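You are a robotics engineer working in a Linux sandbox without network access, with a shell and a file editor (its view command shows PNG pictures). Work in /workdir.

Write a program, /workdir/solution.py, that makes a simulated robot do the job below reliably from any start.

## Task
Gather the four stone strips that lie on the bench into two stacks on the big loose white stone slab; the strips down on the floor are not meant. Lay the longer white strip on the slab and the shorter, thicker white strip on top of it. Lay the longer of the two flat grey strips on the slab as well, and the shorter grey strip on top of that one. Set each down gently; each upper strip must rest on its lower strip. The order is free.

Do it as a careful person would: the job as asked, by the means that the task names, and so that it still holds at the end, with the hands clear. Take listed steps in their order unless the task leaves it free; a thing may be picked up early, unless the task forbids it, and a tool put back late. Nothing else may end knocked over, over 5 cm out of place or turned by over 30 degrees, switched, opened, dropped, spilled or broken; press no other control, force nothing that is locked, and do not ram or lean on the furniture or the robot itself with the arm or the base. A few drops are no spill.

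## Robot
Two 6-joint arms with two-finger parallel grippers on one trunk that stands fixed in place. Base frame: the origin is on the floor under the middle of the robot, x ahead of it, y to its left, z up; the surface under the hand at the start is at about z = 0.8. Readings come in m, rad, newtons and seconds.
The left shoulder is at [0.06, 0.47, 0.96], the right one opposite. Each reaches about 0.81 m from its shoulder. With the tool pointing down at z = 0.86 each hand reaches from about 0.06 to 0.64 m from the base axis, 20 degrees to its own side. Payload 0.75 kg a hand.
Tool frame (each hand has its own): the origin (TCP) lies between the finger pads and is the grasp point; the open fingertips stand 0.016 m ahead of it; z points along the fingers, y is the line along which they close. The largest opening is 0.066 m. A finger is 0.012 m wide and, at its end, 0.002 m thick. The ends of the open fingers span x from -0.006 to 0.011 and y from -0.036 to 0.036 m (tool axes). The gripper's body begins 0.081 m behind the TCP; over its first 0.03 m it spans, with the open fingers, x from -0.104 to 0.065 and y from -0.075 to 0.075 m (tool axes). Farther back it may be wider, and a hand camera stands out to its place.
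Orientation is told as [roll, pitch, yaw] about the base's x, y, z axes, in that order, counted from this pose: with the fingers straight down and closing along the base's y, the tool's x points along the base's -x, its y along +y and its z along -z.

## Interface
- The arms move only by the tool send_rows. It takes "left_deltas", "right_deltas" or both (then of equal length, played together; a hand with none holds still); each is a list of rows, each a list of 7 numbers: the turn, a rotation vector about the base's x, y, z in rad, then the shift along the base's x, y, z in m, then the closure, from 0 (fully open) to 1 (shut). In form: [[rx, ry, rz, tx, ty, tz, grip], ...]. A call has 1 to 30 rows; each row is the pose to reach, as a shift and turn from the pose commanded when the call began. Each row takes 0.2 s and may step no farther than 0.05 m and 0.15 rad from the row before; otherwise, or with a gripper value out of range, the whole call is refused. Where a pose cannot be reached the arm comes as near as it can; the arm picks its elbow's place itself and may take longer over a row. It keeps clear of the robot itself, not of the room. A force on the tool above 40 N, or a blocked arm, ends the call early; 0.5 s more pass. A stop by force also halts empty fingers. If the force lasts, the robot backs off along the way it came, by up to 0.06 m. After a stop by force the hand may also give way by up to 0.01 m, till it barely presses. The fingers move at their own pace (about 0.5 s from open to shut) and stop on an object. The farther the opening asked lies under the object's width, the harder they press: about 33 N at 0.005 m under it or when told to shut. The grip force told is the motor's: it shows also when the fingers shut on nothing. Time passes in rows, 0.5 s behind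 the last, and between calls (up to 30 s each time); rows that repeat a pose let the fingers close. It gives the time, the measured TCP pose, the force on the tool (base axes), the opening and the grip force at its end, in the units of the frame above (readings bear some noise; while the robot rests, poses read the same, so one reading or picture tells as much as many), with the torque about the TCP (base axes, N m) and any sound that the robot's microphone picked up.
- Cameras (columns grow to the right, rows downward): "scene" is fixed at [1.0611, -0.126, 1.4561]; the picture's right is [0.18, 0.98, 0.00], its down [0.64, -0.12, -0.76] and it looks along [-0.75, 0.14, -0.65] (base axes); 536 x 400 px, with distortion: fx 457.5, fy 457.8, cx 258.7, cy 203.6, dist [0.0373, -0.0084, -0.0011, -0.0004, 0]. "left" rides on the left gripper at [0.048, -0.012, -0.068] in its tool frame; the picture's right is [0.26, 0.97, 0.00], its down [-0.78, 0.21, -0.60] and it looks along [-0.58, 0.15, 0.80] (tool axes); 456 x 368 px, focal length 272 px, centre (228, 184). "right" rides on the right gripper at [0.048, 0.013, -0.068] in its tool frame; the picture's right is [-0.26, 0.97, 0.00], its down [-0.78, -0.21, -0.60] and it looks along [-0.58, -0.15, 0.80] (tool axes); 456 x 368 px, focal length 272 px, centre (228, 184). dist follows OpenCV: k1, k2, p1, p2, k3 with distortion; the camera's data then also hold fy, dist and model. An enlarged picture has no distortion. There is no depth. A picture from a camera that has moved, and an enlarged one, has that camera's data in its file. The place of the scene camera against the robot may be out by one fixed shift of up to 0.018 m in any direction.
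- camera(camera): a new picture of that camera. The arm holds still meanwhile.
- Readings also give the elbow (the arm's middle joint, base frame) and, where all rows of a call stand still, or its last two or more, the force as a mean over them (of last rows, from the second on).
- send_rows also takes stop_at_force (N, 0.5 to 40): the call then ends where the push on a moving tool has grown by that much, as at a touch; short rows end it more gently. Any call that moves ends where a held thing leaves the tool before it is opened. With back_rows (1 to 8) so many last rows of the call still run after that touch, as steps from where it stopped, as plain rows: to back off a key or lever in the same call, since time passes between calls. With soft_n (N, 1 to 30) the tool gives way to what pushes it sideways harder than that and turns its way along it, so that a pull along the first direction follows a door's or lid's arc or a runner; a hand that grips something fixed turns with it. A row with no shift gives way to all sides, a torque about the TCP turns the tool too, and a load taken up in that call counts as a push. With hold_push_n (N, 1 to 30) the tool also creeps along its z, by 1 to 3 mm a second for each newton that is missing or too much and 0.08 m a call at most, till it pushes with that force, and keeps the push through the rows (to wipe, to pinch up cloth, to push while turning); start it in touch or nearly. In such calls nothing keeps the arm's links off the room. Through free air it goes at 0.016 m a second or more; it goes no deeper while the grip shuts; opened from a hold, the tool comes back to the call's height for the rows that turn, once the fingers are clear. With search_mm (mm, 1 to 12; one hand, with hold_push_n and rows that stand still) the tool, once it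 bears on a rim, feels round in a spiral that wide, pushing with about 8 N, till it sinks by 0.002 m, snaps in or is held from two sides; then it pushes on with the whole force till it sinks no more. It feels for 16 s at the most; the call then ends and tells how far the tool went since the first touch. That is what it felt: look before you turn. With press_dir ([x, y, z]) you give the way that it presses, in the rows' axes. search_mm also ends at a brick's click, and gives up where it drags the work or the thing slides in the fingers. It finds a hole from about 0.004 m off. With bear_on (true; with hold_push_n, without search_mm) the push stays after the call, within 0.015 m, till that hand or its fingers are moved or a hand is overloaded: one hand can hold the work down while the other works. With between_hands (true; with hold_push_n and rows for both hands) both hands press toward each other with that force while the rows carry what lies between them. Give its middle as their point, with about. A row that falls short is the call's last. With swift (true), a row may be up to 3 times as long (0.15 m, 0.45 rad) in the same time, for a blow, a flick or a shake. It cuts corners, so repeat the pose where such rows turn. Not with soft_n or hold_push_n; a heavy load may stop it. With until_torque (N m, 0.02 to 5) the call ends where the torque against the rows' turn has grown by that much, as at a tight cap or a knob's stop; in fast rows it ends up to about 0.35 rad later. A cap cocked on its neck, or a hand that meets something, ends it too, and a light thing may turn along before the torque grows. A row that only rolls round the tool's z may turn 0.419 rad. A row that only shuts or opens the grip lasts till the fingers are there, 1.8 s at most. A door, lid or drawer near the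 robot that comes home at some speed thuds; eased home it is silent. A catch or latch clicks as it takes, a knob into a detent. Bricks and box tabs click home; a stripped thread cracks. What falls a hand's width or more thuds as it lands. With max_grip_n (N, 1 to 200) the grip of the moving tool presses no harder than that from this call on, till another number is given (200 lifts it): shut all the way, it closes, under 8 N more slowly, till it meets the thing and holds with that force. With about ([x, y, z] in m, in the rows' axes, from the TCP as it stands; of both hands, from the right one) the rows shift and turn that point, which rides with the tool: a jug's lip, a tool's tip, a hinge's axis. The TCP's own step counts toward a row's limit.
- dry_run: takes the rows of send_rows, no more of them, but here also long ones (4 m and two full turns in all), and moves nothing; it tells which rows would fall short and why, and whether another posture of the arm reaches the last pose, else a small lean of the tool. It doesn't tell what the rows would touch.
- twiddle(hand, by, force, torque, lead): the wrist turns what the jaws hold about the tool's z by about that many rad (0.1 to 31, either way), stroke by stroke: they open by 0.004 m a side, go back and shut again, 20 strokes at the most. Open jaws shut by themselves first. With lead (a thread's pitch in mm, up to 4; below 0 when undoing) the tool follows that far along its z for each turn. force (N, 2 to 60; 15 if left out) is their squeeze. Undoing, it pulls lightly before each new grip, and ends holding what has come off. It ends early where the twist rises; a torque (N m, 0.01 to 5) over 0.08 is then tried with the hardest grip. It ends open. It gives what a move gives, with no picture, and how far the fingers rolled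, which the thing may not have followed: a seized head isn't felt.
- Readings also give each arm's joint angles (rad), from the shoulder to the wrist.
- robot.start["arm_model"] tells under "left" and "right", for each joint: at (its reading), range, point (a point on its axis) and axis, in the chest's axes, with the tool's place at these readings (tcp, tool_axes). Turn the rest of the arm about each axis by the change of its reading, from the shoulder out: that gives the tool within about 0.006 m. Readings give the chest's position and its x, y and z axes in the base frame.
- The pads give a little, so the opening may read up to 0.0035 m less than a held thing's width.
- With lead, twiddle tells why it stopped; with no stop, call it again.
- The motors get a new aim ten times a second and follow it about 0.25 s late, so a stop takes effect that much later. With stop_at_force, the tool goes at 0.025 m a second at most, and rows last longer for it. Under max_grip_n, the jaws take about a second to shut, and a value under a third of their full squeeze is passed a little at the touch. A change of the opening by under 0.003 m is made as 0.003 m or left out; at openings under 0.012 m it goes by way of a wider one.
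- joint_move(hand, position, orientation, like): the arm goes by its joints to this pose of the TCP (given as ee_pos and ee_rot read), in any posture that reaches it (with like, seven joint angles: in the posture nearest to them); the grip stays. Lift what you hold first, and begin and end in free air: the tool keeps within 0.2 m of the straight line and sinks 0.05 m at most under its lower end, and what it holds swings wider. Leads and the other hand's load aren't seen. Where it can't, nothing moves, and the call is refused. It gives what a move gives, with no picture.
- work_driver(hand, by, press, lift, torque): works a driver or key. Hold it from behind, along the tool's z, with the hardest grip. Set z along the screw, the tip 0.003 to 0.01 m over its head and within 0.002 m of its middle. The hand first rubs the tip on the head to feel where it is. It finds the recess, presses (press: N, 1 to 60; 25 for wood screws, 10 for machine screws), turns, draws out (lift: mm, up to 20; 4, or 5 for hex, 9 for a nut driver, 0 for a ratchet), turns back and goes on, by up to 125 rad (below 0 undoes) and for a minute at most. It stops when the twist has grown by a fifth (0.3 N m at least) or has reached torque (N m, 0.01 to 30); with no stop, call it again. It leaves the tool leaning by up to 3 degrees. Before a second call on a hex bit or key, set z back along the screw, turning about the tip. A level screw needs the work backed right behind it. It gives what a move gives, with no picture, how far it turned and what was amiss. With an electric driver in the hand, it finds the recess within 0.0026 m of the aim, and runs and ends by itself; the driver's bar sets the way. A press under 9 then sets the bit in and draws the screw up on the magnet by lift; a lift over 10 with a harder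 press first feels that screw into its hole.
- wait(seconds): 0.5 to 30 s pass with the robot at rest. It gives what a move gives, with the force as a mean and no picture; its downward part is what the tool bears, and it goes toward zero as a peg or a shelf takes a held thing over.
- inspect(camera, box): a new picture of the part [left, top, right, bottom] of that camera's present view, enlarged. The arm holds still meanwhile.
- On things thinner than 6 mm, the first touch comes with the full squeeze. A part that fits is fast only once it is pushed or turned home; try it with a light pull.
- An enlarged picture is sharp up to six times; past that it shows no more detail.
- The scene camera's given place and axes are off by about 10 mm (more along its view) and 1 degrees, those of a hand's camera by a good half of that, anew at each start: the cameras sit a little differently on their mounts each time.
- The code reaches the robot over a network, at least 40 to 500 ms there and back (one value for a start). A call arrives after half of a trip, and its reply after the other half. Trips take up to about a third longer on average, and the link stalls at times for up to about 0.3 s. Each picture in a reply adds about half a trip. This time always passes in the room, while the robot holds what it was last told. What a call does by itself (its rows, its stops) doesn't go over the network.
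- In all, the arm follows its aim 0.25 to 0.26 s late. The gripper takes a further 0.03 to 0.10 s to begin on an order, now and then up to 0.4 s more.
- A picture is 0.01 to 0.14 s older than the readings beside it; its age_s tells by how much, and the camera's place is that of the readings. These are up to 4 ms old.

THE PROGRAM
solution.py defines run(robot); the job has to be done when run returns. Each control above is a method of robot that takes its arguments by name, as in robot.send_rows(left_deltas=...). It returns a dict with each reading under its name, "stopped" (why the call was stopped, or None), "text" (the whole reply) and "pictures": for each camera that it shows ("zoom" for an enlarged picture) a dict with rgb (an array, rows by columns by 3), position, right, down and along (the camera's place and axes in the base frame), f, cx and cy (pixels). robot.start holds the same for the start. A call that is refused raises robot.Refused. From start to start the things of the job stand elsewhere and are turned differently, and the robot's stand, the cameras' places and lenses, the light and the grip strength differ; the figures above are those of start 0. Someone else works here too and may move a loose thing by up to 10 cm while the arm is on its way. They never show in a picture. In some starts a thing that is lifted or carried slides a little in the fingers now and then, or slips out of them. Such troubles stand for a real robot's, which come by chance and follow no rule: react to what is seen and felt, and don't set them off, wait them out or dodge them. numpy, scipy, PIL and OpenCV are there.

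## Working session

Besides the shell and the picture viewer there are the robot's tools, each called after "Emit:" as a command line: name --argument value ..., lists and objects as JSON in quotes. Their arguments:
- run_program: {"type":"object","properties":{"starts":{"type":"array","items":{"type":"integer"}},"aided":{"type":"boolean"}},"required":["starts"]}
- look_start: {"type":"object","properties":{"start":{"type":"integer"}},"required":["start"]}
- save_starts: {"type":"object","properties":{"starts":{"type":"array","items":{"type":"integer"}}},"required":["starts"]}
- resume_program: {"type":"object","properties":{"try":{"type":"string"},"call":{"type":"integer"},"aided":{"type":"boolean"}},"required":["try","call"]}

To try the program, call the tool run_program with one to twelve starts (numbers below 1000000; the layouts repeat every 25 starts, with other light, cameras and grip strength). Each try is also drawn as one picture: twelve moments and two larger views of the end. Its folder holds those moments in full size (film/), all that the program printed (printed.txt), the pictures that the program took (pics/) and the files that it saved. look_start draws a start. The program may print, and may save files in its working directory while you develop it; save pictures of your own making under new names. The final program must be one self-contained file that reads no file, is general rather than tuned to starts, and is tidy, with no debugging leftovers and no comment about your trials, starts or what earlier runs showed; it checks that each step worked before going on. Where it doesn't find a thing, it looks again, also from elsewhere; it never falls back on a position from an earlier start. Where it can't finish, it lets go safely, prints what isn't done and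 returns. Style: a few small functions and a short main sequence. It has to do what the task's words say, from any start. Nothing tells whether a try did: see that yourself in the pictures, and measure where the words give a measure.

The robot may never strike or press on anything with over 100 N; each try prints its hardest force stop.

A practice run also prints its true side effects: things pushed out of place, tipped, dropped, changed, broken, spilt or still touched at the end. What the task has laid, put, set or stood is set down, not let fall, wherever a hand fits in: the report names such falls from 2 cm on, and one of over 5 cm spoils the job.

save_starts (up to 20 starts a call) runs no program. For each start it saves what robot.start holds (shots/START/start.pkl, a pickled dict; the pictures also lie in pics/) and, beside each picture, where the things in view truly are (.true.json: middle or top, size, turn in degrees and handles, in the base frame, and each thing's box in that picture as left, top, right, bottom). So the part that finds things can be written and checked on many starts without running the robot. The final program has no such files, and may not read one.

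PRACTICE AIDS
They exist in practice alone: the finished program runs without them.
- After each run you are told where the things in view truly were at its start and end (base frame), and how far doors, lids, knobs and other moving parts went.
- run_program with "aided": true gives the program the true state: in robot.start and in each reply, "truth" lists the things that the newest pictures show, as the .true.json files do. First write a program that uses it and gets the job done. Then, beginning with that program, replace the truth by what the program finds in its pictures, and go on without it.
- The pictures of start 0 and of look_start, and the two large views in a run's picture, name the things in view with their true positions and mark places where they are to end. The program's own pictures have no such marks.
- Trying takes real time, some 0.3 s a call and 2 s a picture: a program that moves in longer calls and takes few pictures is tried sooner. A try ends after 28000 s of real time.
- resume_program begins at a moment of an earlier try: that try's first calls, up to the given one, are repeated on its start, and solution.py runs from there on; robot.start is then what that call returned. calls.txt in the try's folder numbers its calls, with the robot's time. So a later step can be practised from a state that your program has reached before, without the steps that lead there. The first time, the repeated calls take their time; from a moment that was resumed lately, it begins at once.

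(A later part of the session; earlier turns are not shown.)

```bash
cd /workdir/dev; wc -l main.py; sed -n 1,330p main.py
```

```text
901 main.py
"""Gathers the four stone strips into two stacks on the slab.

The scene camera finds the things by fitting their outlines to its picture. A hand's own camera then
measures each strip against the fingertips, and strips are taken up and set down by touch.
"""
from collections import Counter, namedtuple
from copy import deepcopy
from functools import lru_cache
from itertools import permutations, product

import cv2
import numpy as np
from scipy.spatial.transform import Rotation as Rot

BENCH = 0.8
SLAB = "slab"
RESTS_ON = {"long grey": SLAB, "short grey": "long grey", "long white": SLAB, "short white": "long white"}
UPPERS = {name for name, below in RESTS_ON.items() if below != SLAB}
SIZE = {  # length, width, height
    SLAB: (0.315, 0.254, 0.015),
    "long grey": (0.301, 0.034, 0.012),
    "short grey": (0.201, 0.020, 0.012),
    "long white": (0.297, 0.034, 0.020),
    "short white": (0.239, 0.026, 0.030),
}
SLAB_OUTLINE = np.array([(0.156, 0.127), (-0.116, 0.127), (-0.158, -0.125), (0.024, -0.127), (0.158, -0.033)])
COLOURS = {  # a top face's colour less a View's white, and its spread
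    "white": ((0.03, 0.07, -0.13), (0.26, 0.2, 0.35)),
    "grey": ((-0.45, 0.07, 0.05), (0.28, 0.05, 0.12)),
}
CLOSE_COLOURS = {"grey": ((0.0, 0.075, 0.0), (np.inf, 0.028, np.inf))}  # from close by, the reddish tinge alone tells
ZONES = ((-0.3, 0.34), (-0.58, -0.08), (0.1, 0.62))  # stretches of the bench along y; the first holds the slab
NEAR, FAR = 0.22, 0.7  # the free part of the bench along x

UP = np.array([0.0, 0.0, 1.0])
FINGERS_DOWN = np.diag([-1.0, 1.0, -1.0])
TIP = np.array([0.003, 0.0, 0.016])  # between the fingertips, in the tool frame
OPEN = 0.066
JOINTS = [0, 1, 3, 4, 5, 6]
PLAY = np.array([3.5, 19, 9.5, 2, 5.5, 4]) * 1e-3  # how far friction makes each joint trail its command
LEANS = np.radians(np.arange(0, 36, 5))
CLEARANCE = 0.03
FAINT, CLEAR = 0.17, 0.3  # scores of sightings
SLIGHT, MARKED = 0.12, 0.33  # changes in a thing's looks; a shadow makes less than a marked one
TRIES = 12

Place = namedtuple("Place", "foot yaw")  # the middle of a thing's underside, and its direction
Sighting = namedtuple("Sighting", "place score share tilt hull eye")
Grip = namedtuple("Grip", "name lean hang")  # hang: the fingertips' reading above the strip's underside


class Setback(Exception):
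    """A step didn't work out: the hand lets go and the bench is looked at anew."""


# Geometry

def heading(yaw):
    return np.stack([np.cos(yaw), np.sin(yaw), np.zeros_like(yaw)], -1)


def turn(yaw):
    return Rot.from_rotvec(np.multiply.outer(yaw, UP)).as_matrix()


def attitude(yaw, lean=0.0):
    return Rot.from_euler("xyz", [0, -lean, yaw])


def nearest_way(yaw, wanted):
    """Of a strip's two directions, the one nearer to the wanted one."""
    return wanted + (yaw - wanted + np.pi / 2) % np.pi - np.pi / 2


def difference(a, b):
    """How far strip place a lies from b: along it, across it and in direction."""
    return np.abs([*((a.foot - b.foot) @ turn(b.yaw))[:2], nearest_way(a.yaw - b.yaw, 0)])


def atop(name, place):
    return Place(place.foot + SIZE[name][2] * UP, place.yaw)


def outline(name):
    return SLAB_OUTLINE if name == SLAB else np.array([(1, 1), (-1, 1), (-1, -1), (1, -1)]) * SIZE[name][:2] / 2


def corners(name):
    return np.vstack([np.insert(outline(name), 2, z, 1) for z in (0, SIZE[name][2])])


def spine(name, foot, yaw):
    return foot[..., None, :] + np.linspace(-0.5, 0.5, 13)[:, None] * SIZE[name][0] * heading(yaw)[..., None, :]


def distance(a, b):
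    """The least distance between two spines."""
    return np.linalg.norm(a[..., :, None, :] - b[..., None, :, :], axis=-1).min((-2, -1))


def inset(points, name, place):
    """How far points lie inside a thing's outline; below zero outside it."""
    edge = np.roll(outline(name), -1, 0) - outline(name)
    inward = edge[:, ::-1] * (-1, 1) / np.linalg.norm(edge, axis=1)[:, None]
    return (((points - place.foot) @ turn(place.yaw))[..., :2] @ inward.T - (outline(name) * inward).sum(1)).min(-1)


def box(low, high):
    return np.stack(np.meshgrid(*zip(low, high)), -1).reshape(-1, 3)


def envelope(name, margin):
    """The corners of a box round a strip."""
    half = np.divide(SIZE[name], 2)
    return box(-half - margin, half + margin) + half * UP


def finger_outlines(opening, length=1.0):
    """The fingers' silhouettes as their hand's camera sees them, in the tool frame."""
    tip = np.array([(0.0074, 0.001, 0.016), (-0.0007, 0.0, 0.016)]) + (0, opening / 2, 0)
    root = tip + length * np.array([(0.0079, 0.0071, -0.03), (-0.0058, 0.0, -0.03)])
    return np.array([root[0], *tip, root[1]]) * np.array([[(1, -1, 1)], [(1, 1, 1)]])


def scatter(count, low, high):
    return np.random.default_rng(0).uniform(low, high, (count, len(low)))


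def climb(rate, seeds, stride, rounds=12):
    """Improves the best seeds by ever smaller random steps; returns those that are left, best first, and its rate."""
    rng = np.random.default_rng(0)
    rates = np.concatenate([rate(part) for part in np.array_split(seeds, len(seeds) // 1000 + 1)])
    for size in np.geomspace(1, 0.2, rounds):
        best = np.argsort(-rates)[:int(60 * size ** 1.5)]
        seeds, rates = seeds[best], rates[best]
        shape = (len(seeds), 600 // len(seeds))
        tries = seeds[:, None] + stride(seeds, size * rng.random((*shape, 1)) * rng.normal(size=(*shape, seeds.shape[1])))
        tried = rate(tries.reshape(-1, seeds.shape[1])).reshape(shape)
        for i in np.flatnonzero(tried.max(1) > rates):
            seeds[i], rates[i] = tries[i, tried[i].argmax()], tried[i].max()
    return seeds[np.argsort(-rates)], rates.max()


# Seeing

class View:
    """A picture as log brightness, two colour ratios and a channel that marks what isn't hidden.

    The camera's pose is only roughly known, so things may seem raised and tilted by about the slack.
    For a hand's camera that error turns about the fingertips."""

    def __init__(self, picture, tip=None, slack=(0.012, 0.02, 0.02), tilt=(0.0, 0.0), shift=0.0):
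        lens = np.array([[picture["f"], 0, picture["cx"]], [0, picture["f"], picture["cy"]], [0, 0, 1]])
        self.matrix = lens @ [picture["right"], picture["down"], picture["along"]]
        self.eye = np.array(picture["position"]) + shift
        self.tip, self.slack, self.tilt = tip, slack, tilt
        self.zone, self.white, self.colours = None, None, {}
        r, g, b = cv2.split(np.log(cv2.GaussianBlur(picture["rgb"].astype(np.float32), (0, 0), 0.8) + 10))
        self.image = cv2.merge([(r + g + b) / 3, 3 * (r - g), 3 * (b - g), np.ones_like(g)])

    def project(self, points):
        u = (points - self.eye) @ self.matrix.T
        return u[..., :2] / np.maximum(u[..., 2:], 0.002)

    def median(self):
        """The usual colour of the bench."""
        rows, columns = np.nonzero(self.image[::4, ::4, 3])
        rays = np.linalg.solve(self.matrix, [4 * columns, 4 * rows, np.ones_like(rows)])
        ahead = self.eye[0] + rays[0] / np.minimum(rays[2], -0.001) * (BENCH - self.eye[2])
        on_bench = np.abs(ahead - (NEAR + FAR) / 2 - 0.03) < (FAR - NEAR) / 2
        return np.median(self.image[4 * rows[on_bench], 4 * columns[on_bench], :3], 0)

    def hide(self, points, margin=3):
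        mask = np.zeros(self.image.shape[:2], np.uint8)
        cv2.fillConvexPoly(mask, cv2.convexHull(np.int32(self.project(points).round())), 1)
        self.image[cv2.dilate(mask, np.ones((2 * margin + 1, 2 * margin + 1))) > 0] = 0

    def sample(self, rotation, origin, points):
        """The picture at the points of a body, for each of many poses of that body."""
        maps = np.float32(self.matrix @ np.concatenate([rotation, (origin - self.eye)[..., None]], -1))
        u = maps.reshape(-1, 4) @ np.float32(np.insert(points.reshape(-1, 3), 3, 1, 1)).T
        depth = np.maximum(u[2::3], 0.002)
        values = cv2.remap(self.image, u[0::3] / depth, u[1::3] / depth, cv2.INTER_LINEAR)
        return values.reshape(len(maps), *points.shape[:-1], 4)


@lru_cache(None)
def probes(name, gap):
    """Points just inside and outside a thing's top and bottom edges, indexed [side, sample, level, stretch]."""
    points, normals, weights = [], [], []
    for a, b in zip(outline(name), np.roll(outline(name), -1, 0)):
        length = np.linalg.norm(b - a)
        normal = np.array([b[1] - a[1], a[0] - b[0]]) / length
        count = 1 if length < 0.05 else round(length / (0.02 + 4 * gap))
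        chipped = 0.001 if count > 1 and name != SLAB else 0.0
        for share in np.linspace(0, 1, 4 * count + 2)[1:-1].reshape(count, 4):
            edge = a + np.outer(share, b - a) - chipped * normal
            points.append([[np.insert(edge + side * normal, 2, z, 1) for side in (-gap, gap)] for z in (SIZE[name][2], 0)])
            normals.append([*normal, 0])
            weights.append(max(length, 0.08) / count)
    return np.transpose(points, (2, 3, 1, 0, 4)), np.array(normals), np.array(weights) / sum(weights)


def edge_colours(view, name, rotation, origin, gap):
    """For many poses and each stretch of a thing's edges: the colour inside, the step across and the share in view."""
    sides = view.sample(rotation, origin, probes(name, gap)[0])
    seen = np.float32(sides[..., 3].sum(1) > 1.999)
    inside, outside = np.einsum("nk...,nsk...c->scn...", seen, sides)[:, :3] / np.maximum(seen.sum(1), 1)
    return inside, inside - outside, seen.mean(1)


def edge_match(view, name, rotation, origin, gap, shade):
    """For many poses: how well a thing's edges show (0.5 clearly, below 0 not at all), and the share in view.

    A top that is darker than what lies beside it, and darker than shade, is taken for a shadow."""
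    points, normals, weights = probes(name, gap)
    inside, step, seen = edge_colours(view, name, rotation, origin, gap)
    edge = np.sqrt(step[0] ** 2 + step[1] ** 2 + step[2] ** 2)
    edge /= edge + 0.1
    edge[:, 0] *= np.where((step[0, :, 0] + 2.5 * step[1, :, 0] < 0) & (inside[0, :, 0] < shade), 0.3, 1)
    eye = np.einsum("nji,nj->ni", rotation, view.eye - origin)
    facing = (eye @ normals.T - (points[:, :, 0].mean((0, 1)) * normals).sum(1)) / eye[:, 2:]
    bottom = 0.5 * np.clip(facing * SIZE[name][2] / 0.006, 0, 1)
    counts = np.stack([1 - bottom, bottom], 1) * seen * weights
    return (counts * (edge - 0.35)).sum((1, 2)), counts.sum((1, 2))


def edge_change(earlier, later, name, place):
    """The share of a thing's edges along which two views from one spot differ, as far as these are in both."""
    pose = turn(place.yaw)[None], place.foot[None]
    (_, a, seen_a), (_, b, seen_b) = (edge_colours(view, name, *pose, 0.004) for view in (earlier, later))
    sizes = np.linalg.norm([a - b, a, b], axis=1)
    weights = (seen_a + seen_b == 2) * probes(name, 0.004)[2]
    return weights[sizes[0] > 0.5 * (sizes[1] + sizes[2] + 0.15)].sum() / (weights.sum() + 0.17)


def colour_mismatch(view, name, rotation, origin, gap):
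    """For many poses: the share of a strip's top, along both its sides, that has the wrong colour."""
    if name.split()[-1] not in view.colours:
        return 0.0
    (length, width, height), (colour, spread) = SIZE[name], view.colours[name.split()[-1]]
    lines = product((-1, 1), np.linspace(-0.46, 0.46, 18))
    points = np.array([(along * length, side * (width / 2 - gap - 0.003), height) for side, along in lines])
    top = view.sample(rotation, origin, points.reshape(-1, 3, 3)).mean(2)
    off = np.linalg.norm((top[..., :3] - view.white - colour) / spread, axis=2)
    return np.where(top[..., 3] > 0.999, np.clip(off - 1, 0, 1), 0.15).mean(1)


def locate(view, name, level, seeds, gaps, lighter=False, known=None):
    """Fits a thing that lies at this level, from seeds of x, y and yaw.

    lighter: it is lighter than what it lies on. known: a place that is to hold lengthwise."""
    def poses(x):
        tilt = Rot.from_rotvec(np.insert(x[:, 4:], 2, 0, 1)).as_matrix()
        foot = np.insert(x[:, :2], 2, level, 1)
        plane = (foot if view.tip is None else (*view.tip[:2], level)) + x[:, 3:4] * UP - view.eye
        depth = (plane * tilt[..., 2]).sum(1) / ((foot - view.eye) * tilt[..., 2]).sum(1)
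        origin = view.eye + (foot - view.eye) * depth[:, None]
        if view.tip is not None:
            foot[:, :2] = (view.tip + np.einsum("nji,nj->ni", tilt, origin - view.tip))[:, :2]
        return tilt @ turn(x[:, 2]), origin, foot

    def rate(x):
        rotation, origin, foot = poses(x)
        doubt = (((x[:, 3:] - (0, *view.tilt)) / view.slack) ** 2).sum(1)
        if known:
            doubt += ((foot - known.foot) @ heading(known.yaw) / 0.005) ** 2
        match, _ = edge_match(view, name, rotation, origin, gap, shade)
        return match - 0.5 * colour_mismatch(view, name, rotation, origin, gap) - 0.004 * doubt

    def stride(x, step):
        step = step * (0.012, 0.005, 0.04, *view.slack) * np.sqrt(gap / 0.007)
        step[..., :2] = np.einsum("nij,nkj->nki", turn(x[:, 2])[:, :2, :2], step[..., :2])
        return step

    shade = view.median()[0] if lighter else 0.0
    x = np.c_[seeds, np.tile((0, *view.tilt), (len(seeds), 1))]
    for gap in gaps:
        x, score = climb(rate, x, stride)
    rotation, origin, foot = poses(x[:1])
    _, share = edge_match(view, name, rotation, origin, gap, shade)
    return Sighting(Place(foot[0], x[0, 2]), score, share[0], x[0, 4:], corners(name) @ rotation[0].T + origin[0], view.eye)


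def anywhere(zone):
    return scatter(40000, (NEAR, zone[0], -np.pi), (FAR, zone[1], np.pi))


def around(place, along, across, yaw, count=4000):
    seeds = scatter(count, (-along, -across, -yaw), (along, across, yaw))
    return seeds @ turn(place.yaw).T + (*place.foot[:2], place.yaw)


def at_level(seen, level):
    """Where a sighted thing is if it lies at this level."""
    foot, yaw = seen.place
    ray = foot - seen.eye
    return Place(np.append(foot[:2] + ray[:2] / ray[2] * (level - foot[2]), level), yaw)


def sight(views, name, expected):
    """The best clear sighting of a thing, or else a faint one where it is expected, or None."""
    def best(seeds, level, gaps):
        return max((locate(view, name, level, seeds(view), gaps, name == SLAB) for view in views), key=lambda s: s.score)

    seen = best(lambda view: anywhere(view.zone), BENCH, (0.015, 0.007, 0.003)[name != SLAB:])
    if seen.score < CLEAR and expected:
        seen = best(lambda view: around(expected, 0.03, 0.03, 0.1), expected.foot[2], (0.007, 0.003))
    return seen if seen.score > (FAINT if expected else CLEAR) else None


def sight_alike(views, names, expected):
    """Sights things that look alike one by one, in the order that fits best; also returns the views with them hidden."""
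    def in_turn(order):
        covered, found = deepcopy(views), {}
        for name in order:
            if seen := sight(covered, name, expected.get(name)):
                found[name] = seen
                for view in covered:
                    view.hide(seen.hull, 0)
        return found, covered

    return max(map(in_turn, permutations(names)), key=lambda result: sum(seen.score for seen in result[0].values()))


# Moving

class Arm:
    """One arm, moved by its fingertips, with the play of its soft joints made up for."""
```

```bash
cd /workdir/dev; sed -n 330,700p main.py
```

```text
    def __init__(self, robot, side):
        self.robot, self.side, self.reply = robot, side, robot.start
        self.model = robot.start["arm_model"][side]
        self.shoulder = np.add(robot.start["chest position"], self.model["point"][1])
        self.outward = np.sign(self.shoulder[1])
        self.play, self.closure, self.grip, self.mount = np.zeros(6), 0.0, None, None
        self.lost_at = None  # where a strip last left the fingers by mishap

    def read(self, name):
        return np.array(self.reply[f"{self.side}_{name}"])

    @property
    def attitude(self):
        return Rot.from_euler("xyz", self.read("ee_rot"))

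    @property
    def tip(self):
        return self.from_tool(TIP)

    def from_tool(self, points):
        return points @ (self.attitude.as_matrix() @ FINGERS_DOWN).T + self.read("ee_pos")

    def bearing(self, point):
        return np.arctan2(point[1] - self.shoulder[1], point[0] - self.shoulder[0])

    def strain(self, tip, yaw, lean):
        """How far the wrist would lie outside the arm's easy reach."""
        wrist = tip + 0.216 * (np.cos(lean) * UP - np.sin(lean) * heading(yaw)) - self.shoulder
        return np.maximum(np.linalg.norm(wrist, axis=-1) - 0.545, 0) + np.maximum(0.18 - np.linalg.norm(wrist[..., :2], axis=-1), 0)

    def easiest(self, *places):
        """The least effort with which the hand reaches all these places at one lean, and that lean."""
        return min((lean + 100 * sum(self.strain(foot + 0.04 * UP, yaw, lean) for foot, yaw in places), lean) for lean in LEANS)

    def jacobian(self, joints):
        rotation, shift, axes, points = np.eye(3), np.zeros(3), [], []
        for j, angle in zip(JOINTS, joints):
            axis, point = np.array(self.model["axis"][j]), np.array(self.model["point"][j])
            axes.append(rotation @ axis)
            points.append(rotation @ point + shift)
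            swing = Rot.from_rotvec(axis * (angle - self.model["at"][j])).as_matrix()
            rotation, shift = rotation @ swing, rotation @ (point - swing @ point) + shift
        return np.c_[axes, np.cross(axes, rotation @ self.model["tcp"] + shift - points)].T

    def joint_change(self, joints, way):
        jacobian = self.jacobian(joints)
        return np.linalg.solve(jacobian.T @ jacobian + 1e-5 * np.eye(6), jacobian.T @ way)

    def way_to(self, tip, rotation):
        return np.r_[(rotation * self.attitude.inv()).as_rotvec(), tip - rotation.apply(FINGERS_DOWN @ TIP) - self.read("ee_pos")]

    def send(self, rows, **options):
        try:
            self.reply = self.robot.send_rows(**{f"{self.side}_deltas": np.insert(rows, 6, self.closure, 1).tolist()}, **options)
        except self.robot.Refused as refusal:
            raise Setback(f"a move of the {self.side} arm was refused: {refusal}") from None
        if self.reply["stopped"]:
            self.play = np.zeros(6)
        if self.grip and self.read("grip_width") < SIZE[self.grip.name][1] - 0.007:
            name, self.grip, self.lost_at = self.grip.name, None, self.tip
            raise Setback(f"the {name} strip slipped out of the fingers")
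        return not self.reply["stopped"]

    def move(self, tip, rotation, step=0.025):
        """Goes straight to a pose, each row leading by the play that the joints take up; false if it is stopped."""
        way, joints = self.way_to(tip, rotation), self.read("joint angles")[JOINTS]
        count = min(int(max(np.linalg.norm(way[3:]) / step, np.linalg.norm(way[:3]) / 0.09)) + 1, 27)
        first_lead, rows = self.jacobian(joints) @ (PLAY * self.play), []
        for share in np.r_[0, np.linspace(0, 1, count + 1)]:
            change = self.joint_change(joints, way)
            self.play = np.clip(self.play + np.sign(change) * (np.abs(change) > 0.002), -1, 1)
            lead = self.jacobian(joints) @ (PLAY * self.play)
            spin = Rot.from_rotvec(lead[:3]) * Rot.from_rotvec(share * way[:3]) * Rot.from_rotvec(-first_lead[:3])
            rows.append([*spin.as_rotvec(), *(share * way[3:] + lead[3:] - first_lead[3:])])
            joints = joints + change / count * (share > 0)
        if not self.send(rows):
            return False
        shortfall = self.joint_change(self.read("joint angles")[JOINTS], self.way_to(tip, rotation))
        self.play = np.clip(self.play + shortfall / PLAY, -1, 1)
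        return True

    def go(self, tip, rotation, step=0.025, within=0.02):
        """Moves through free air, and again while the fingertips are farther off than asked."""
        for _ in range(3):
            if not self.move(tip, rotation, step) or np.linalg.norm(self.tip - tip) < within:
                break
        if np.linalg.norm(self.tip - tip) > 0.035:
            raise Setback(f"the {self.side} arm didn't get to where it was sent")

    def feel_down(self, tip, rotation):
        """Lowers the hand step by step until it no longer follows, and eases off; returns how far above tip that is."""
        lag, friction = 0.0, 0.0
        finest = min(0.003, np.linalg.norm(tip - self.shoulder) / 150)  # the arm is stiffer near its shoulder
        while self.tip[2] > tip[2] - 0.025:
            height = self.tip[2]
            step = np.clip((height - tip[2]) / 2.5, finest, 0.01)
            aim, turned = (self.tip, self.attitude) if lag > 0.001 else (tip, rotation)
            if not self.move(np.append(aim[:2], height - step), turned, 0.002):
                break
            sunk, push = height - self.tip[2], self.read("contact_force")[2]
            lag = 0.0 if sunk > 0.75 * step else lag + step - sunk
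            pressing = push > max(12, friction + 5) and (lag > 0 or step < 0.004)
            if pressing or (lag > 0.008 and sunk < 0.001):
                self.ease_off(min(lag + 0.002, 0.012))
                break
            if lag == 0:
                friction = min(push, 15)
        return self.tip[2] - tip[2]

    def ease_off(self, lag):
        for rise in (lag, 0.002, 0.002):
            self.send([[0, 0, 0, 0, 0, rise]] * 2)
            if self.read("contact_force")[2] < 9:
                break

    def tap(self, tip, rotation):
        """Shuts the empty fingers and feels down with them; returns how far above tip they meet something."""
        self.open(0.0)
        self.go(tip + CLEARANCE * UP, rotation, within=0.005)
        return self.feel_down(tip, rotation)

    def open(self, width=OPEN):
        self.closure = float(np.clip(1 - width / OPEN, 0, 1))
        self.send(np.zeros((2, 6)))

    def rise(self):
        self.move(self.tip + self.attitude.apply(0.06 * UP), self.attitude, 0.012)

    def let_go(self):
        self.grip = None
        self.open(self.read("grip_width") + 0.02)

    def withdraw(self):
        """Sets down whatever the hand still holds, and takes the hand clear of the bench and of the camera's view."""
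        if self.grip:
            self.feel_down(np.append(self.tip[:2], BENCH), self.attitude)
        if self.closure == 1:
            self.let_go()
        if self.tip[2] < BENCH + 0.1:
            self.rise()
        if self.closure > 0:
            self.open()
        rest = np.array([0.23, 0.3 * self.outward, 1.03])
        if np.linalg.norm(self.tip - rest) > 0.04:
            self.go(rest, attitude(0.0), within=0.03)

    def hulls(self):
        """Convex parts that cover the arm and what it holds."""
        link = box([-0.045] * 3, [0.045] * 3)
        wrist, elbow = self.from_tool(-0.2 * UP), self.read("elbow")
        fingers = np.r_[box((-0.01, -0.04, 0), (0.015, 0.04, 0.016)), box((-0.03, -0.06, -0.08), (0.03, 0.06, -0.08))]
        body = box((-0.11, -0.085, -0.18), (0.075, 0.085, -0.07))
        hulls = [self.from_tool(fingers), self.from_tool(body), np.r_[wrist + link, elbow + link], np.r_[elbow + link, self.shoulder + link]]
        if self.grip:
            hulls.append(self.tip + (self.attitude * attitude(0.0, -self.grip.lean)).apply(envelope(self.grip.name, (0.025, 0.012, 0.012))))
        return hulls

    def picture(self):
        self.reply = self.robot.wait(seconds=0.5)
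        return self.robot.camera(camera=self.side)["pictures"][self.side]

    def look(self, slack=(0.005, 0.06, 0.06), tilt=(0.0, 0.0)):
        view = View(self.picture(), self.tip, slack, tilt, self.attitude.apply(self.mount))
        for hull in self.from_tool(finger_outlines(self.read("grip_width"), 2.5)):
            view.hide(hull)
        view.white, view.colours = view.median() + (0.57, 0, 0), CLOSE_COLOURS
        return view

    def find_mount(self):
        """Finds how far the hand's camera sits off its given place, from where it sees the dark fingers."""
        view, fingers = View(self.picture()), self.from_tool(finger_outlines(self.read("grip_width")))
        a, b = fingers[:, :-1], fingers[:, 1:]
        out = np.cross(b - a, a - view.eye)
        out *= (np.sign((out * (a - fingers.mean(1, keepdims=True))).sum(-1)) / np.linalg.norm(out, axis=-1))[..., None]

        def rate(shifts):
            points = np.linspace(a, b, 12)[1:-1] + np.multiply.outer((-gap, gap), out)[:, None]
            colour = view.sample(np.tile(np.eye(3), (len(shifts), 1, 1)), -shifts, points)
            rise = (colour[:, 1, ..., 0] - colour[:, 0, ..., 0]) * (colour[:, 0, ..., 3] + colour[:, 1, ..., 3] > 1.999)
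            return np.tanh(rise).mean((1, 2, 3))

        shifts = scatter(8000, [-0.017] * 3, [0.017] * 3)
        for gap in (0.0015, 0.0005):
            shifts, _ = climb(rate, shifts, lambda x, step: 1.5 * gap * step)
        self.mount = self.attitude.inv().apply(shifts[0])


# The job

class Job:
    """What is known of the bench, and the steps that change it."""

    def __init__(self, robot):
        self.robot = robot
        self.arms = [Arm(robot, "left"), Arm(robot, "right")]
        self.arm_for = {}
        self.views, self.brightness = [], None
        self.places = {}  # where the scene camera saw each thing last
        self.offset = np.zeros(3)  # where the hands find things, less where the scene camera sees them
        self.homes = {}  # where a hand first took each strip up
        self.laid = {}  # where a hand set each strip down
        self.first_seen = {}  # where the scene camera saw it right afterwards
        self.checked = set()  # the upper strips that were felt to rest on their lower ones
        self.tries, self.misses, self.doubts = Counter(), Counter(), Counter()

    def felt(self, name):
        """A thing's place as the hands would find it."""
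        foot, yaw = self.places[name]
        if name not in self.first_seen:
            return Place(foot + self.offset, yaw)
        laid, then = self.laid[name], self.first_seen[name]
        return Place(foot + (laid.foot - then.foot) * (1, 1, 0), laid.yaw + nearest_way(yaw - then.yaw, 0))

    def top(self, name):
        return self.places[name].foot[2] + SIZE[name][2]

    def done(self, name):
        if name == SLAB:
            return SLAB in self.places
        if name in UPPERS:
            return name in self.checked
        return name in self.laid and {name, SLAB} <= self.places.keys() and inset(self.places[name].foot, SLAB, self.places[SLAB]) > 0.03

    def note_laid(self, name, place):
        self.laid[name] = place
        if name in UPPERS:
            self.places[name] = atop(RESTS_ON[name], self.places[RESTS_ON[name]])
        else:
            self.places[name] = Place(place.foot - self.offset, place.yaw)

    def forget(self, name):
        for record in (self.places, self.laid, self.first_seen):
            record.pop(name, None)

    def hide(self, views, names):
        for view, name in product(views, names):
            foot, yaw = self.places[name]
            view.hide(envelope(name, 0.008) @ turn(yaw).T + foot)

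    def assign_arm(self, lower):
        """Gives both strips of a stack to the nearer arm."""
        pair = [name for name, below in RESTS_ON.items() if lower in (name, below)]
        middle = np.mean([self.places[name].foot for name in pair if name in self.places], 0)
        self.arm_for.update(dict.fromkeys(pair, min(self.arms, key=lambda arm: np.linalg.norm(arm.shoulder - middle))))

    def scene_view(self, zone):
        pixels = View(self.robot.start["pictures"]["scene"]).project(box((NEAR - 0.03, zone[0], BENCH), (FAR, zone[1], BENCH)))
        size = self.robot.start["pictures"]["scene"]["rgb"].shape[1::-1]
        frame = np.clip([pixels.min(0), pixels.max(0)], 0, size).astype(int).ravel().tolist()
        view = View(self.robot.inspect(camera="scene", box=frame)["pictures"]["zoom"])
        view.zone = zone
        for arm in self.arms:
            for hull in arm.hulls():
                view.hide(hull - self.offset)
        return view

    def find(self, views, names, expected):
        """Notes where these things are seen, a strip on the bench or on the slab; returns those that are."""
        found = {}
        for kind in (SLAB, "white", "grey"):
            alike, views = sight_alike(views, [name for name in names if name.endswith(kind)], expected)
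            found.update(alike)
        for name, seen in found.items():
            self.places[name] = at_level(seen, BENCH)
            if name != SLAB and inset(at_level(seen, self.top(SLAB)).foot, SLAB, self.places[SLAB]) > 0:
                self.places[name] = at_level(seen, self.top(SLAB))
        return found

    def search(self, names):
        """Looks for things from above, with the hands' cameras, all along the bench."""
        views = []
        for arm in self.arms:
            for y in arm.outward * np.arange(0.05, 0.6, 0.1):
                arm.go(np.array([NEAR, y, 1.05]), attitude(0.0))
                view = arm.look()
                view.zone, view.eye, view.tip = (y - 0.12, y + 0.12), view.eye - self.offset, view.tip - self.offset
                view.colours = COLOURS
                views.append(view)
            arm.withdraw()
        self.hide(views, self.places.keys() - {SLAB, *names})
        for name in self.find(views, names, {}):
            self.misses[name] = 0

    def in_doubt(self, upper):
        """Whether an upper strip that left the hand may lie on its lower one or just beside it."""
        lower = RESTS_ON[upper]
        if upper not in self.homes or upper in self.laid or not self.done(lower):
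            return False
        return (upper not in self.places or self.misses[upper] > 1
                or distance(spine(upper, *self.places[upper]), spine(lower, *self.places[lower])) < 0.06)

    def look_closer(self, upper):
        """Looks along the lower strip from above; if the upper one isn't beside it, it is taken to be on it."""
        lower, arm = RESTS_ON[upper], self.arm_for[upper]
        view, seen = self.overview(arm, lower, self.felt(lower))
        arm.withdraw()
        if (difference(seen.place, self.laid[lower]) > (0.02, 0.008, 0.1)).any():
            self.laid[lower] = seen.place
        self.first_seen[lower] = self.places[lower]
        self.offset = seen.place.foot - self.places[lower].foot
        view.hide(seen.hull, 0)
        beside = locate(view, upper, self.top(SLAB), around(seen.place, 0.12, 0.12, 1.2, 60000), (0.007, 0.003))
        if beside.score > FAINT:
            self.places[upper] = Place(beside.place.foot - self.offset, beside.place.yaw)
        else:
            self.note_laid(upper, atop(lower, self.laid[lower]))

    def find_strips(self, expected):
        if self.brightness is None:
            foot, yaw = self.places[SLAB]
            top = self.views[0].sample(turn(yaw)[None], foot[None], scatter(400, (-0.11, -0.09, 0.015), (0.11, 0.11, 0.015)))[0]
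            self.brightness = np.median(top[:, 0])
        views = deepcopy(self.views)
        for view in views:
            view.white, view.colours = np.r_[self.brightness, view.median()[1:]], COLOURS
        self.hide(views, self.places.keys() - {SLAB})
        self.find(views, [name for name in RESTS_ON if name not in self.places], expected)
        missing = [name for name in RESTS_ON if name not in self.places or self.misses[name] > 1]
        if missing:
            self.search(missing)
        for name in (self.laid.keys() & self.places.keys()) - self.first_seen.keys():
            if name in UPPERS or (difference(self.felt(name), self.laid[name]) < (0.05, 0.035, 0.15)).all():
                self.first_seen[name] = self.places[name]
            else:
                del self.laid[name]
        for upper in filter(self.in_doubt, sorted(UPPERS)):
            self.look_closer(upper)

    def survey(self):
        """Finds everything anew, save the stacks: any change in their looks calls for a new check instead."""
        earlier, self.views = self.views, [self.scene_view(zone) for zone in ZONES]
        expected = {name: place for name, place in self.places.items() if not self.misses[name]}
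        self.places = {name: self.places[name] for upper in UPPERS & self.laid.keys() for name in (upper, RESTS_ON[upper])}
        self.checked = {name for name in self.checked if edge_change(earlier[0], self.views[0], name, self.places[name]) < SLIGHT}
        if not self.find(self.views[:1], [SLAB], expected):
            self.search([SLAB])
        if SLAB in self.places:
            self.find_strips(expected)

    def change(self, name):
        """How much a thing has changed since the last survey, as far as the scene camera sees it past the arms."""
        earlier = min(self.views, key=lambda view: abs(np.mean(view.zone) - self.places[name].foot[1]))
        return edge_change(earlier, self.scene_view(earlier.zone), name, self.places[name])

    def heed(self, doubt):
        """Whether a doubt that a picture raises is to stop the work; from the third time on, touch decides instead."""
        self.doubts[doubt] += 1
        return self.doubts[doubt] < 3

    def lighter(self, name):
        return "white" in name or self.places[name].foot[2] == BENCH

    def choose_seat(self, name, leans):
        """A place on the slab for a lower strip, in easy reach, that leaves room for the other stack."""
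        other = next(lower for lower, below in RESTS_ON.items() if below == SLAB and lower != name)
        slab, level = self.felt(SLAB), self.top(SLAB)
        taken = other in self.places and self.places[other].foot[2] > BENCH

        def cost(strip, arm, x, leans):
            foot, yaw = np.insert(x[:, :2], 2, level, 1), x[:, 2]
            line = spine(strip, foot, yaw)
            depth = inset(line, SLAB, slab)
            effort = np.min([50 * arm.strain(foot + 0.04 * UP, yaw, lean) + lean ** 2 for lean in leans], 0)
            return line, (effort + 10 * np.clip(0.03 - depth, 0, None).mean(1) + 30 * np.clip(0.06 - depth[:, 6], 0, None)
                          + 30 * np.clip(NEAR - line[:, 0, 0], 0, None) + np.linalg.norm(foot - arm.shoulder, axis=1))

        def rate(x):
            arm = self.arm_for[name]
            line, total = cost(name, arm, x[:, :3], leans)
            if taken:
```

```bash
cd /workdir/dev; sed -n 700,1100p main.py
```

```text
            if taken:
                other_line = spine(other, *self.felt(other))[None]
            else:
                other_line, more = cost(other, next(a for a in self.arms if a is not arm), x[:, 3:], LEANS)
                total = total + more + (x[:, 2] - x[:, 5]) ** 2
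            return -total - 30 * np.clip(0.085 - distance(line, other_line), 0, None)

        seeds = scatter(8000, (-0.1, -0.1, -1.1) * 2, (0.1, 0.1, 1.1) * 2) + (*slab.foot[:2], 0) * 2
        seat = climb(rate, seeds, lambda x, step: step * (0.02, 0.02, 0.15, 0.02, 0.02, 0.15), 30)[0][0]
        return Place(np.append(seat[:2], level), seat[2])

    def goal(self, name, leans=LEANS):
        """An upper strip goes where the hand let the lower one go, turned the same way, so that the arm's errors cancel."""
        return atop(RESTS_ON[name], self.felt(RESTS_ON[name])) if name in UPPERS else self.choose_seat(name, leans)

    def hand_pose(self, name, place, lean, height):
        """Fingertips and attitude that put the pads at a strip's middle, the fingertips this high over its underside."""
        ahead = SIZE[name][2] / 2 * np.tan(lean) * heading(place.yaw)
        return place.foot + ahead + height * UP, attitude(place.yaw, lean)

    def way_round(self, arm, name):
        """A strip's place, with that of its two directions which is easier to take it by and to turn to its goal."""
        (foot, yaw), goal = self.felt(name), self.goal(name)
        ways = [Place(foot, nearest_way(yaw, wanted)) for wanted in (goal.yaw, arm.bearing(foot))]
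        return min(ways, key=lambda place: arm.easiest(place, goal)[0] + 0.3 * abs(goal.yaw - place.yaw))

    def overview(self, arm, name, place):
        """Sights a strip from just behind its near end, where an unknown tilt of the hand misleads least."""
        def tip(lean):
            return place.foot - SIZE[name][0] / 2 * heading(place.yaw) + attitude(place.yaw, lean).apply((-0.02, 0, 0.115))

        lean = min(np.radians(np.arange(-20, 26, 5)), key=lambda a: 100 * arm.strain(tip(a), place.yaw, a) + abs(a))
        arm.go(tip(lean), attitude(place.yaw, lean))
        view = arm.look()
        seen = locate(view, name, place.foot[2], around(place, 0.06, 0.065, 0.15, 28000), (0.007, 0.003), self.lighter(name))
        self.misses[name] = 0 if seen.score > FAINT else self.misses[name] + 1
        if self.misses[name]:
            raise Setback(f"the {name} strip isn't where it was seen")
        return view, seen

    def hover(self, arm, name, seen, lean):
        """Brings the open fingers over a strip's middle, by sight; returns its place, or None if it has been moved."""
        place = seen.place
        arm.open(SIZE[name][1] + 0.024)
        for _ in range(4):
            arm.go(*self.hand_pose(name, place, lean, SIZE[name][2] + 0.025), within=0.005)
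            view = arm.look((0.005, 0.04, 0.03), seen.tilt)
            close = locate(view, name, place.foot[2], around(place, 0, 0.018, 0.15), (0.005, 0.002), self.lighter(name), seen.place)
            lost = close.score < 0.1 * close.share
            if (lost or self.change(name) > SLIGHT) and self.heed(f"{name} moved"):
                return None
            if lost:
                break
            _, across, skew = difference(close.place, place)
            place = close.place
            if across < 0.004 and skew < 0.04:
                break
        return place

    def drag_free(self, arm, name, place, lean):
        """If a strip lies close beside something, draws it away from that with a fingertip on its top."""
        foot, yaw = self.places[name]
        sides = np.outer((1, -1), heading(yaw + np.pi / 2))
        beside = [thing for thing in self.places if thing != name and self.top(thing) > foot[2] + 0.005]
        gaps = -np.max([inset(foot + SIZE[name][1] / 2 * sides, thing, self.places[thing]) for thing in beside] + [(-1, -1)], 0)
        if gaps.min() < 0.025:
            away = sides[gaps.argmax()]
            tip, rotation = self.hand_pose(name, place, lean, SIZE[name][2])
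            arm.rise()
            if -0.008 < arm.tap(tip - 0.002 * away, rotation) < 0.02:
                arm.send(np.outer(np.r_[[0] * 8, np.linspace(0, 0.04, 12)], np.r_[0, 0, 0, away]), hold_push_n=10, press_dir=[0, 0, -1])
            arm.rise()

    def pick(self, arm, name):
        """Takes a strip by its middle; returns where it lay."""
        _, seen = self.overview(arm, name, self.way_round(arm, name))
        old_offset, self.offset = self.offset, seen.place.foot - self.places[name].foot
        _, lean = arm.easiest(seen.place, self.goal(name))
        place = self.hover(arm, name, seen, lean)
        if not place:
            self.offset = old_offset
            raise Setback(f"the {name} strip has been moved")
        hang = arm.feel_down(*self.hand_pose(name, place, lean, 0.0))
        if hang > SIZE[name][2] - 0.006:
            self.drag_free(arm, name, place, lean)
            raise Setback(f"a finger landed on something beside the {name} strip")
        arm.open(0.0)
        if abs(arm.read("grip_width") - SIZE[name][1]) > 0.006:
            raise Setback(f"the fingers didn't shut on the {name} strip")
        arm.grip = Grip(name, lean, max(hang, 0.0))
        self.homes.setdefault(name, place)
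        self.hide(self.views, [name])
        self.forget(name)
        return place

    def carry(self, arm, start, end):
        """Carries the held strip just clear of all that lies beneath it, and turns it only once it is under way."""
        name, lean, hang = arm.grip
        count = int(max(np.linalg.norm(end.foot - start.foot) / 0.05, abs(end.yaw - start.yaw) / 0.25)) + 1
        shares = np.linspace(0, 1, count + 1)
        feet = start.foot + np.outer(shares, end.foot - start.foot)
        yaws = start.yaw + np.clip(1.5 * shares - 0.5, 0, 1) * (end.yaw - start.yaw)
        for k, (foot, yaw) in enumerate(zip(feet, yaws)):
            swept = spine(name, feet, yaws)[max(k - 1, 0):k + 2]
            beneath = [self.top(thing) for thing in self.places if inset(swept, thing, self.felt(thing)).max() > -0.04]
            level = max([BENCH + 0.012, *beneath]) + CLEARANCE
            arm.go(*self.hand_pose(name, Place(np.append(foot[:2], level), yaw), lean, hang), 0.015, within=0.008)

    def touch_down(self, arm, goal):
        """Lowers the held strip until it rests, again if it is off to one side; false if it doesn't rest at the goal's level."""
        name, lean, hang = arm.grip
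        tip, rotation = self.hand_pose(name, goal, lean, hang)
        for again in range(3):
            if again:
                arm.go(tip + CLEARANCE * UP, rotation, 0.01, within=0.008)
            if not -hang - 0.006 < arm.feel_down(tip, rotation) < 0.012:
                return False
            if name not in UPPERS or difference(Place(arm.tip, goal.yaw), Place(tip, goal.yaw))[1] < 0.003:
                break
        self.note_laid(name, Place(goal.foot + (arm.tip - tip) * (1, 1, 0), goal.yaw))
        return True

    def stand_up(self, arm, name, place):
        """Sets a strip that has rolled onto its side down where there is room, and tips it back with a fingertip."""
        _, width, height = SIZE[name]
        side = np.sign((arm.lost_at - place.foot) @ heading(place.yaw + np.pi / 2))
        foot, yaw = self.homes[name]
        back, lean = side * heading(yaw + np.pi / 2), arm.grip.lean
        spot = Place(foot - 0.02 * back, yaw)
        self.carry(arm, place, spot)
        arm.feel_down(*self.hand_pose(name, spot, lean, arm.grip.hang))
        edge = np.append(arm.tip[:2], BENCH + width) + (height / 2 - 0.005) * back
        arm.let_go()
        arm.rise()
        arm.tap(edge, attitude(yaw, lean))
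        arm.send(np.c_[np.zeros((12, 3)), np.linspace(-0.008 * UP, 0.045 * back - 0.022 * UP, 12)])
        arm.lost_at = edge + 0.1 * back
        arm.rise()

    def lay(self, name):
        """Lays a strip on what it is to rest on; takes it back if that is no longer there."""
        arm, below = self.arm_for[name], RESTS_ON[name]
        origin = self.pick(arm, name)
        if arm.lost_at is not None and np.abs(SIZE[name][1:] - arm.read("grip_width")).argmin() == 1:
            self.stand_up(arm, name, origin)
            raise Setback(f"the {name} strip lay on its side")
        goal = self.goal(name, [arm.grip.lean])
        self.carry(arm, origin, goal)
        moved = self.change(below) > MARKED and self.heed(f"{name}'s seat moved")
        if moved or not self.touch_down(arm, goal):
            self.carry(arm, goal, origin)
            if not moved and name in UPPERS:
                del self.laid[below], self.first_seen[below]
            raise Setback(f"the place for the {name} strip has changed")
        arm.let_go()

    def check(self, upper):
        """Feels with shut fingers whether an upper strip's top is as high as on its lower one."""
        arm, place = self.arm_for[upper], self.laid[upper]
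        tip, rotation = self.hand_pose(upper, place, arm.easiest(place)[1], SIZE[upper][2])
        arm.go(tip + 0.08 * UP, rotation)
        gap = arm.tap(tip, rotation)
        arm.rise()
        if not -0.005 < gap < 0.009:
            self.forget(upper)
            raise Setback(f"the {upper} strip isn't on the {RESTS_ON[upper]} strip")
        self.checked.add(upper)

    def advance(self, name):
        self.tries[name] += 1
        if name not in UPPERS:
            self.assign_arm(name)
        if name in UPPERS and name in self.laid:
            self.check(name)
        else:
            self.lay(name)

    def clear_hands(self):
        for arm in self.arms:
            arm.withdraw()
            if arm.mount is None:
                arm.find_mount()

    def next_strip(self):
        return next((name for name, below in RESTS_ON.items()
                     if name in self.places and self.done(below) and not self.done(name) and self.tries[name] < TRIES), None)


def run(robot):
    job = Job(robot)
    for _ in range(5 * TRIES):
        try:
            job.clear_hands()
            job.survey()
            if not job.next_strip():
                break
            job.advance(job.next_strip())
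        except Setback as setback:
            print(f"Setback: {setback}.")
    for name, below in RESTS_ON.items():
        if not job.done(name):
            print(f"Not done: the {name} strip doesn't rest on the {below}{'' if below == SLAB else ' strip'}.")
```

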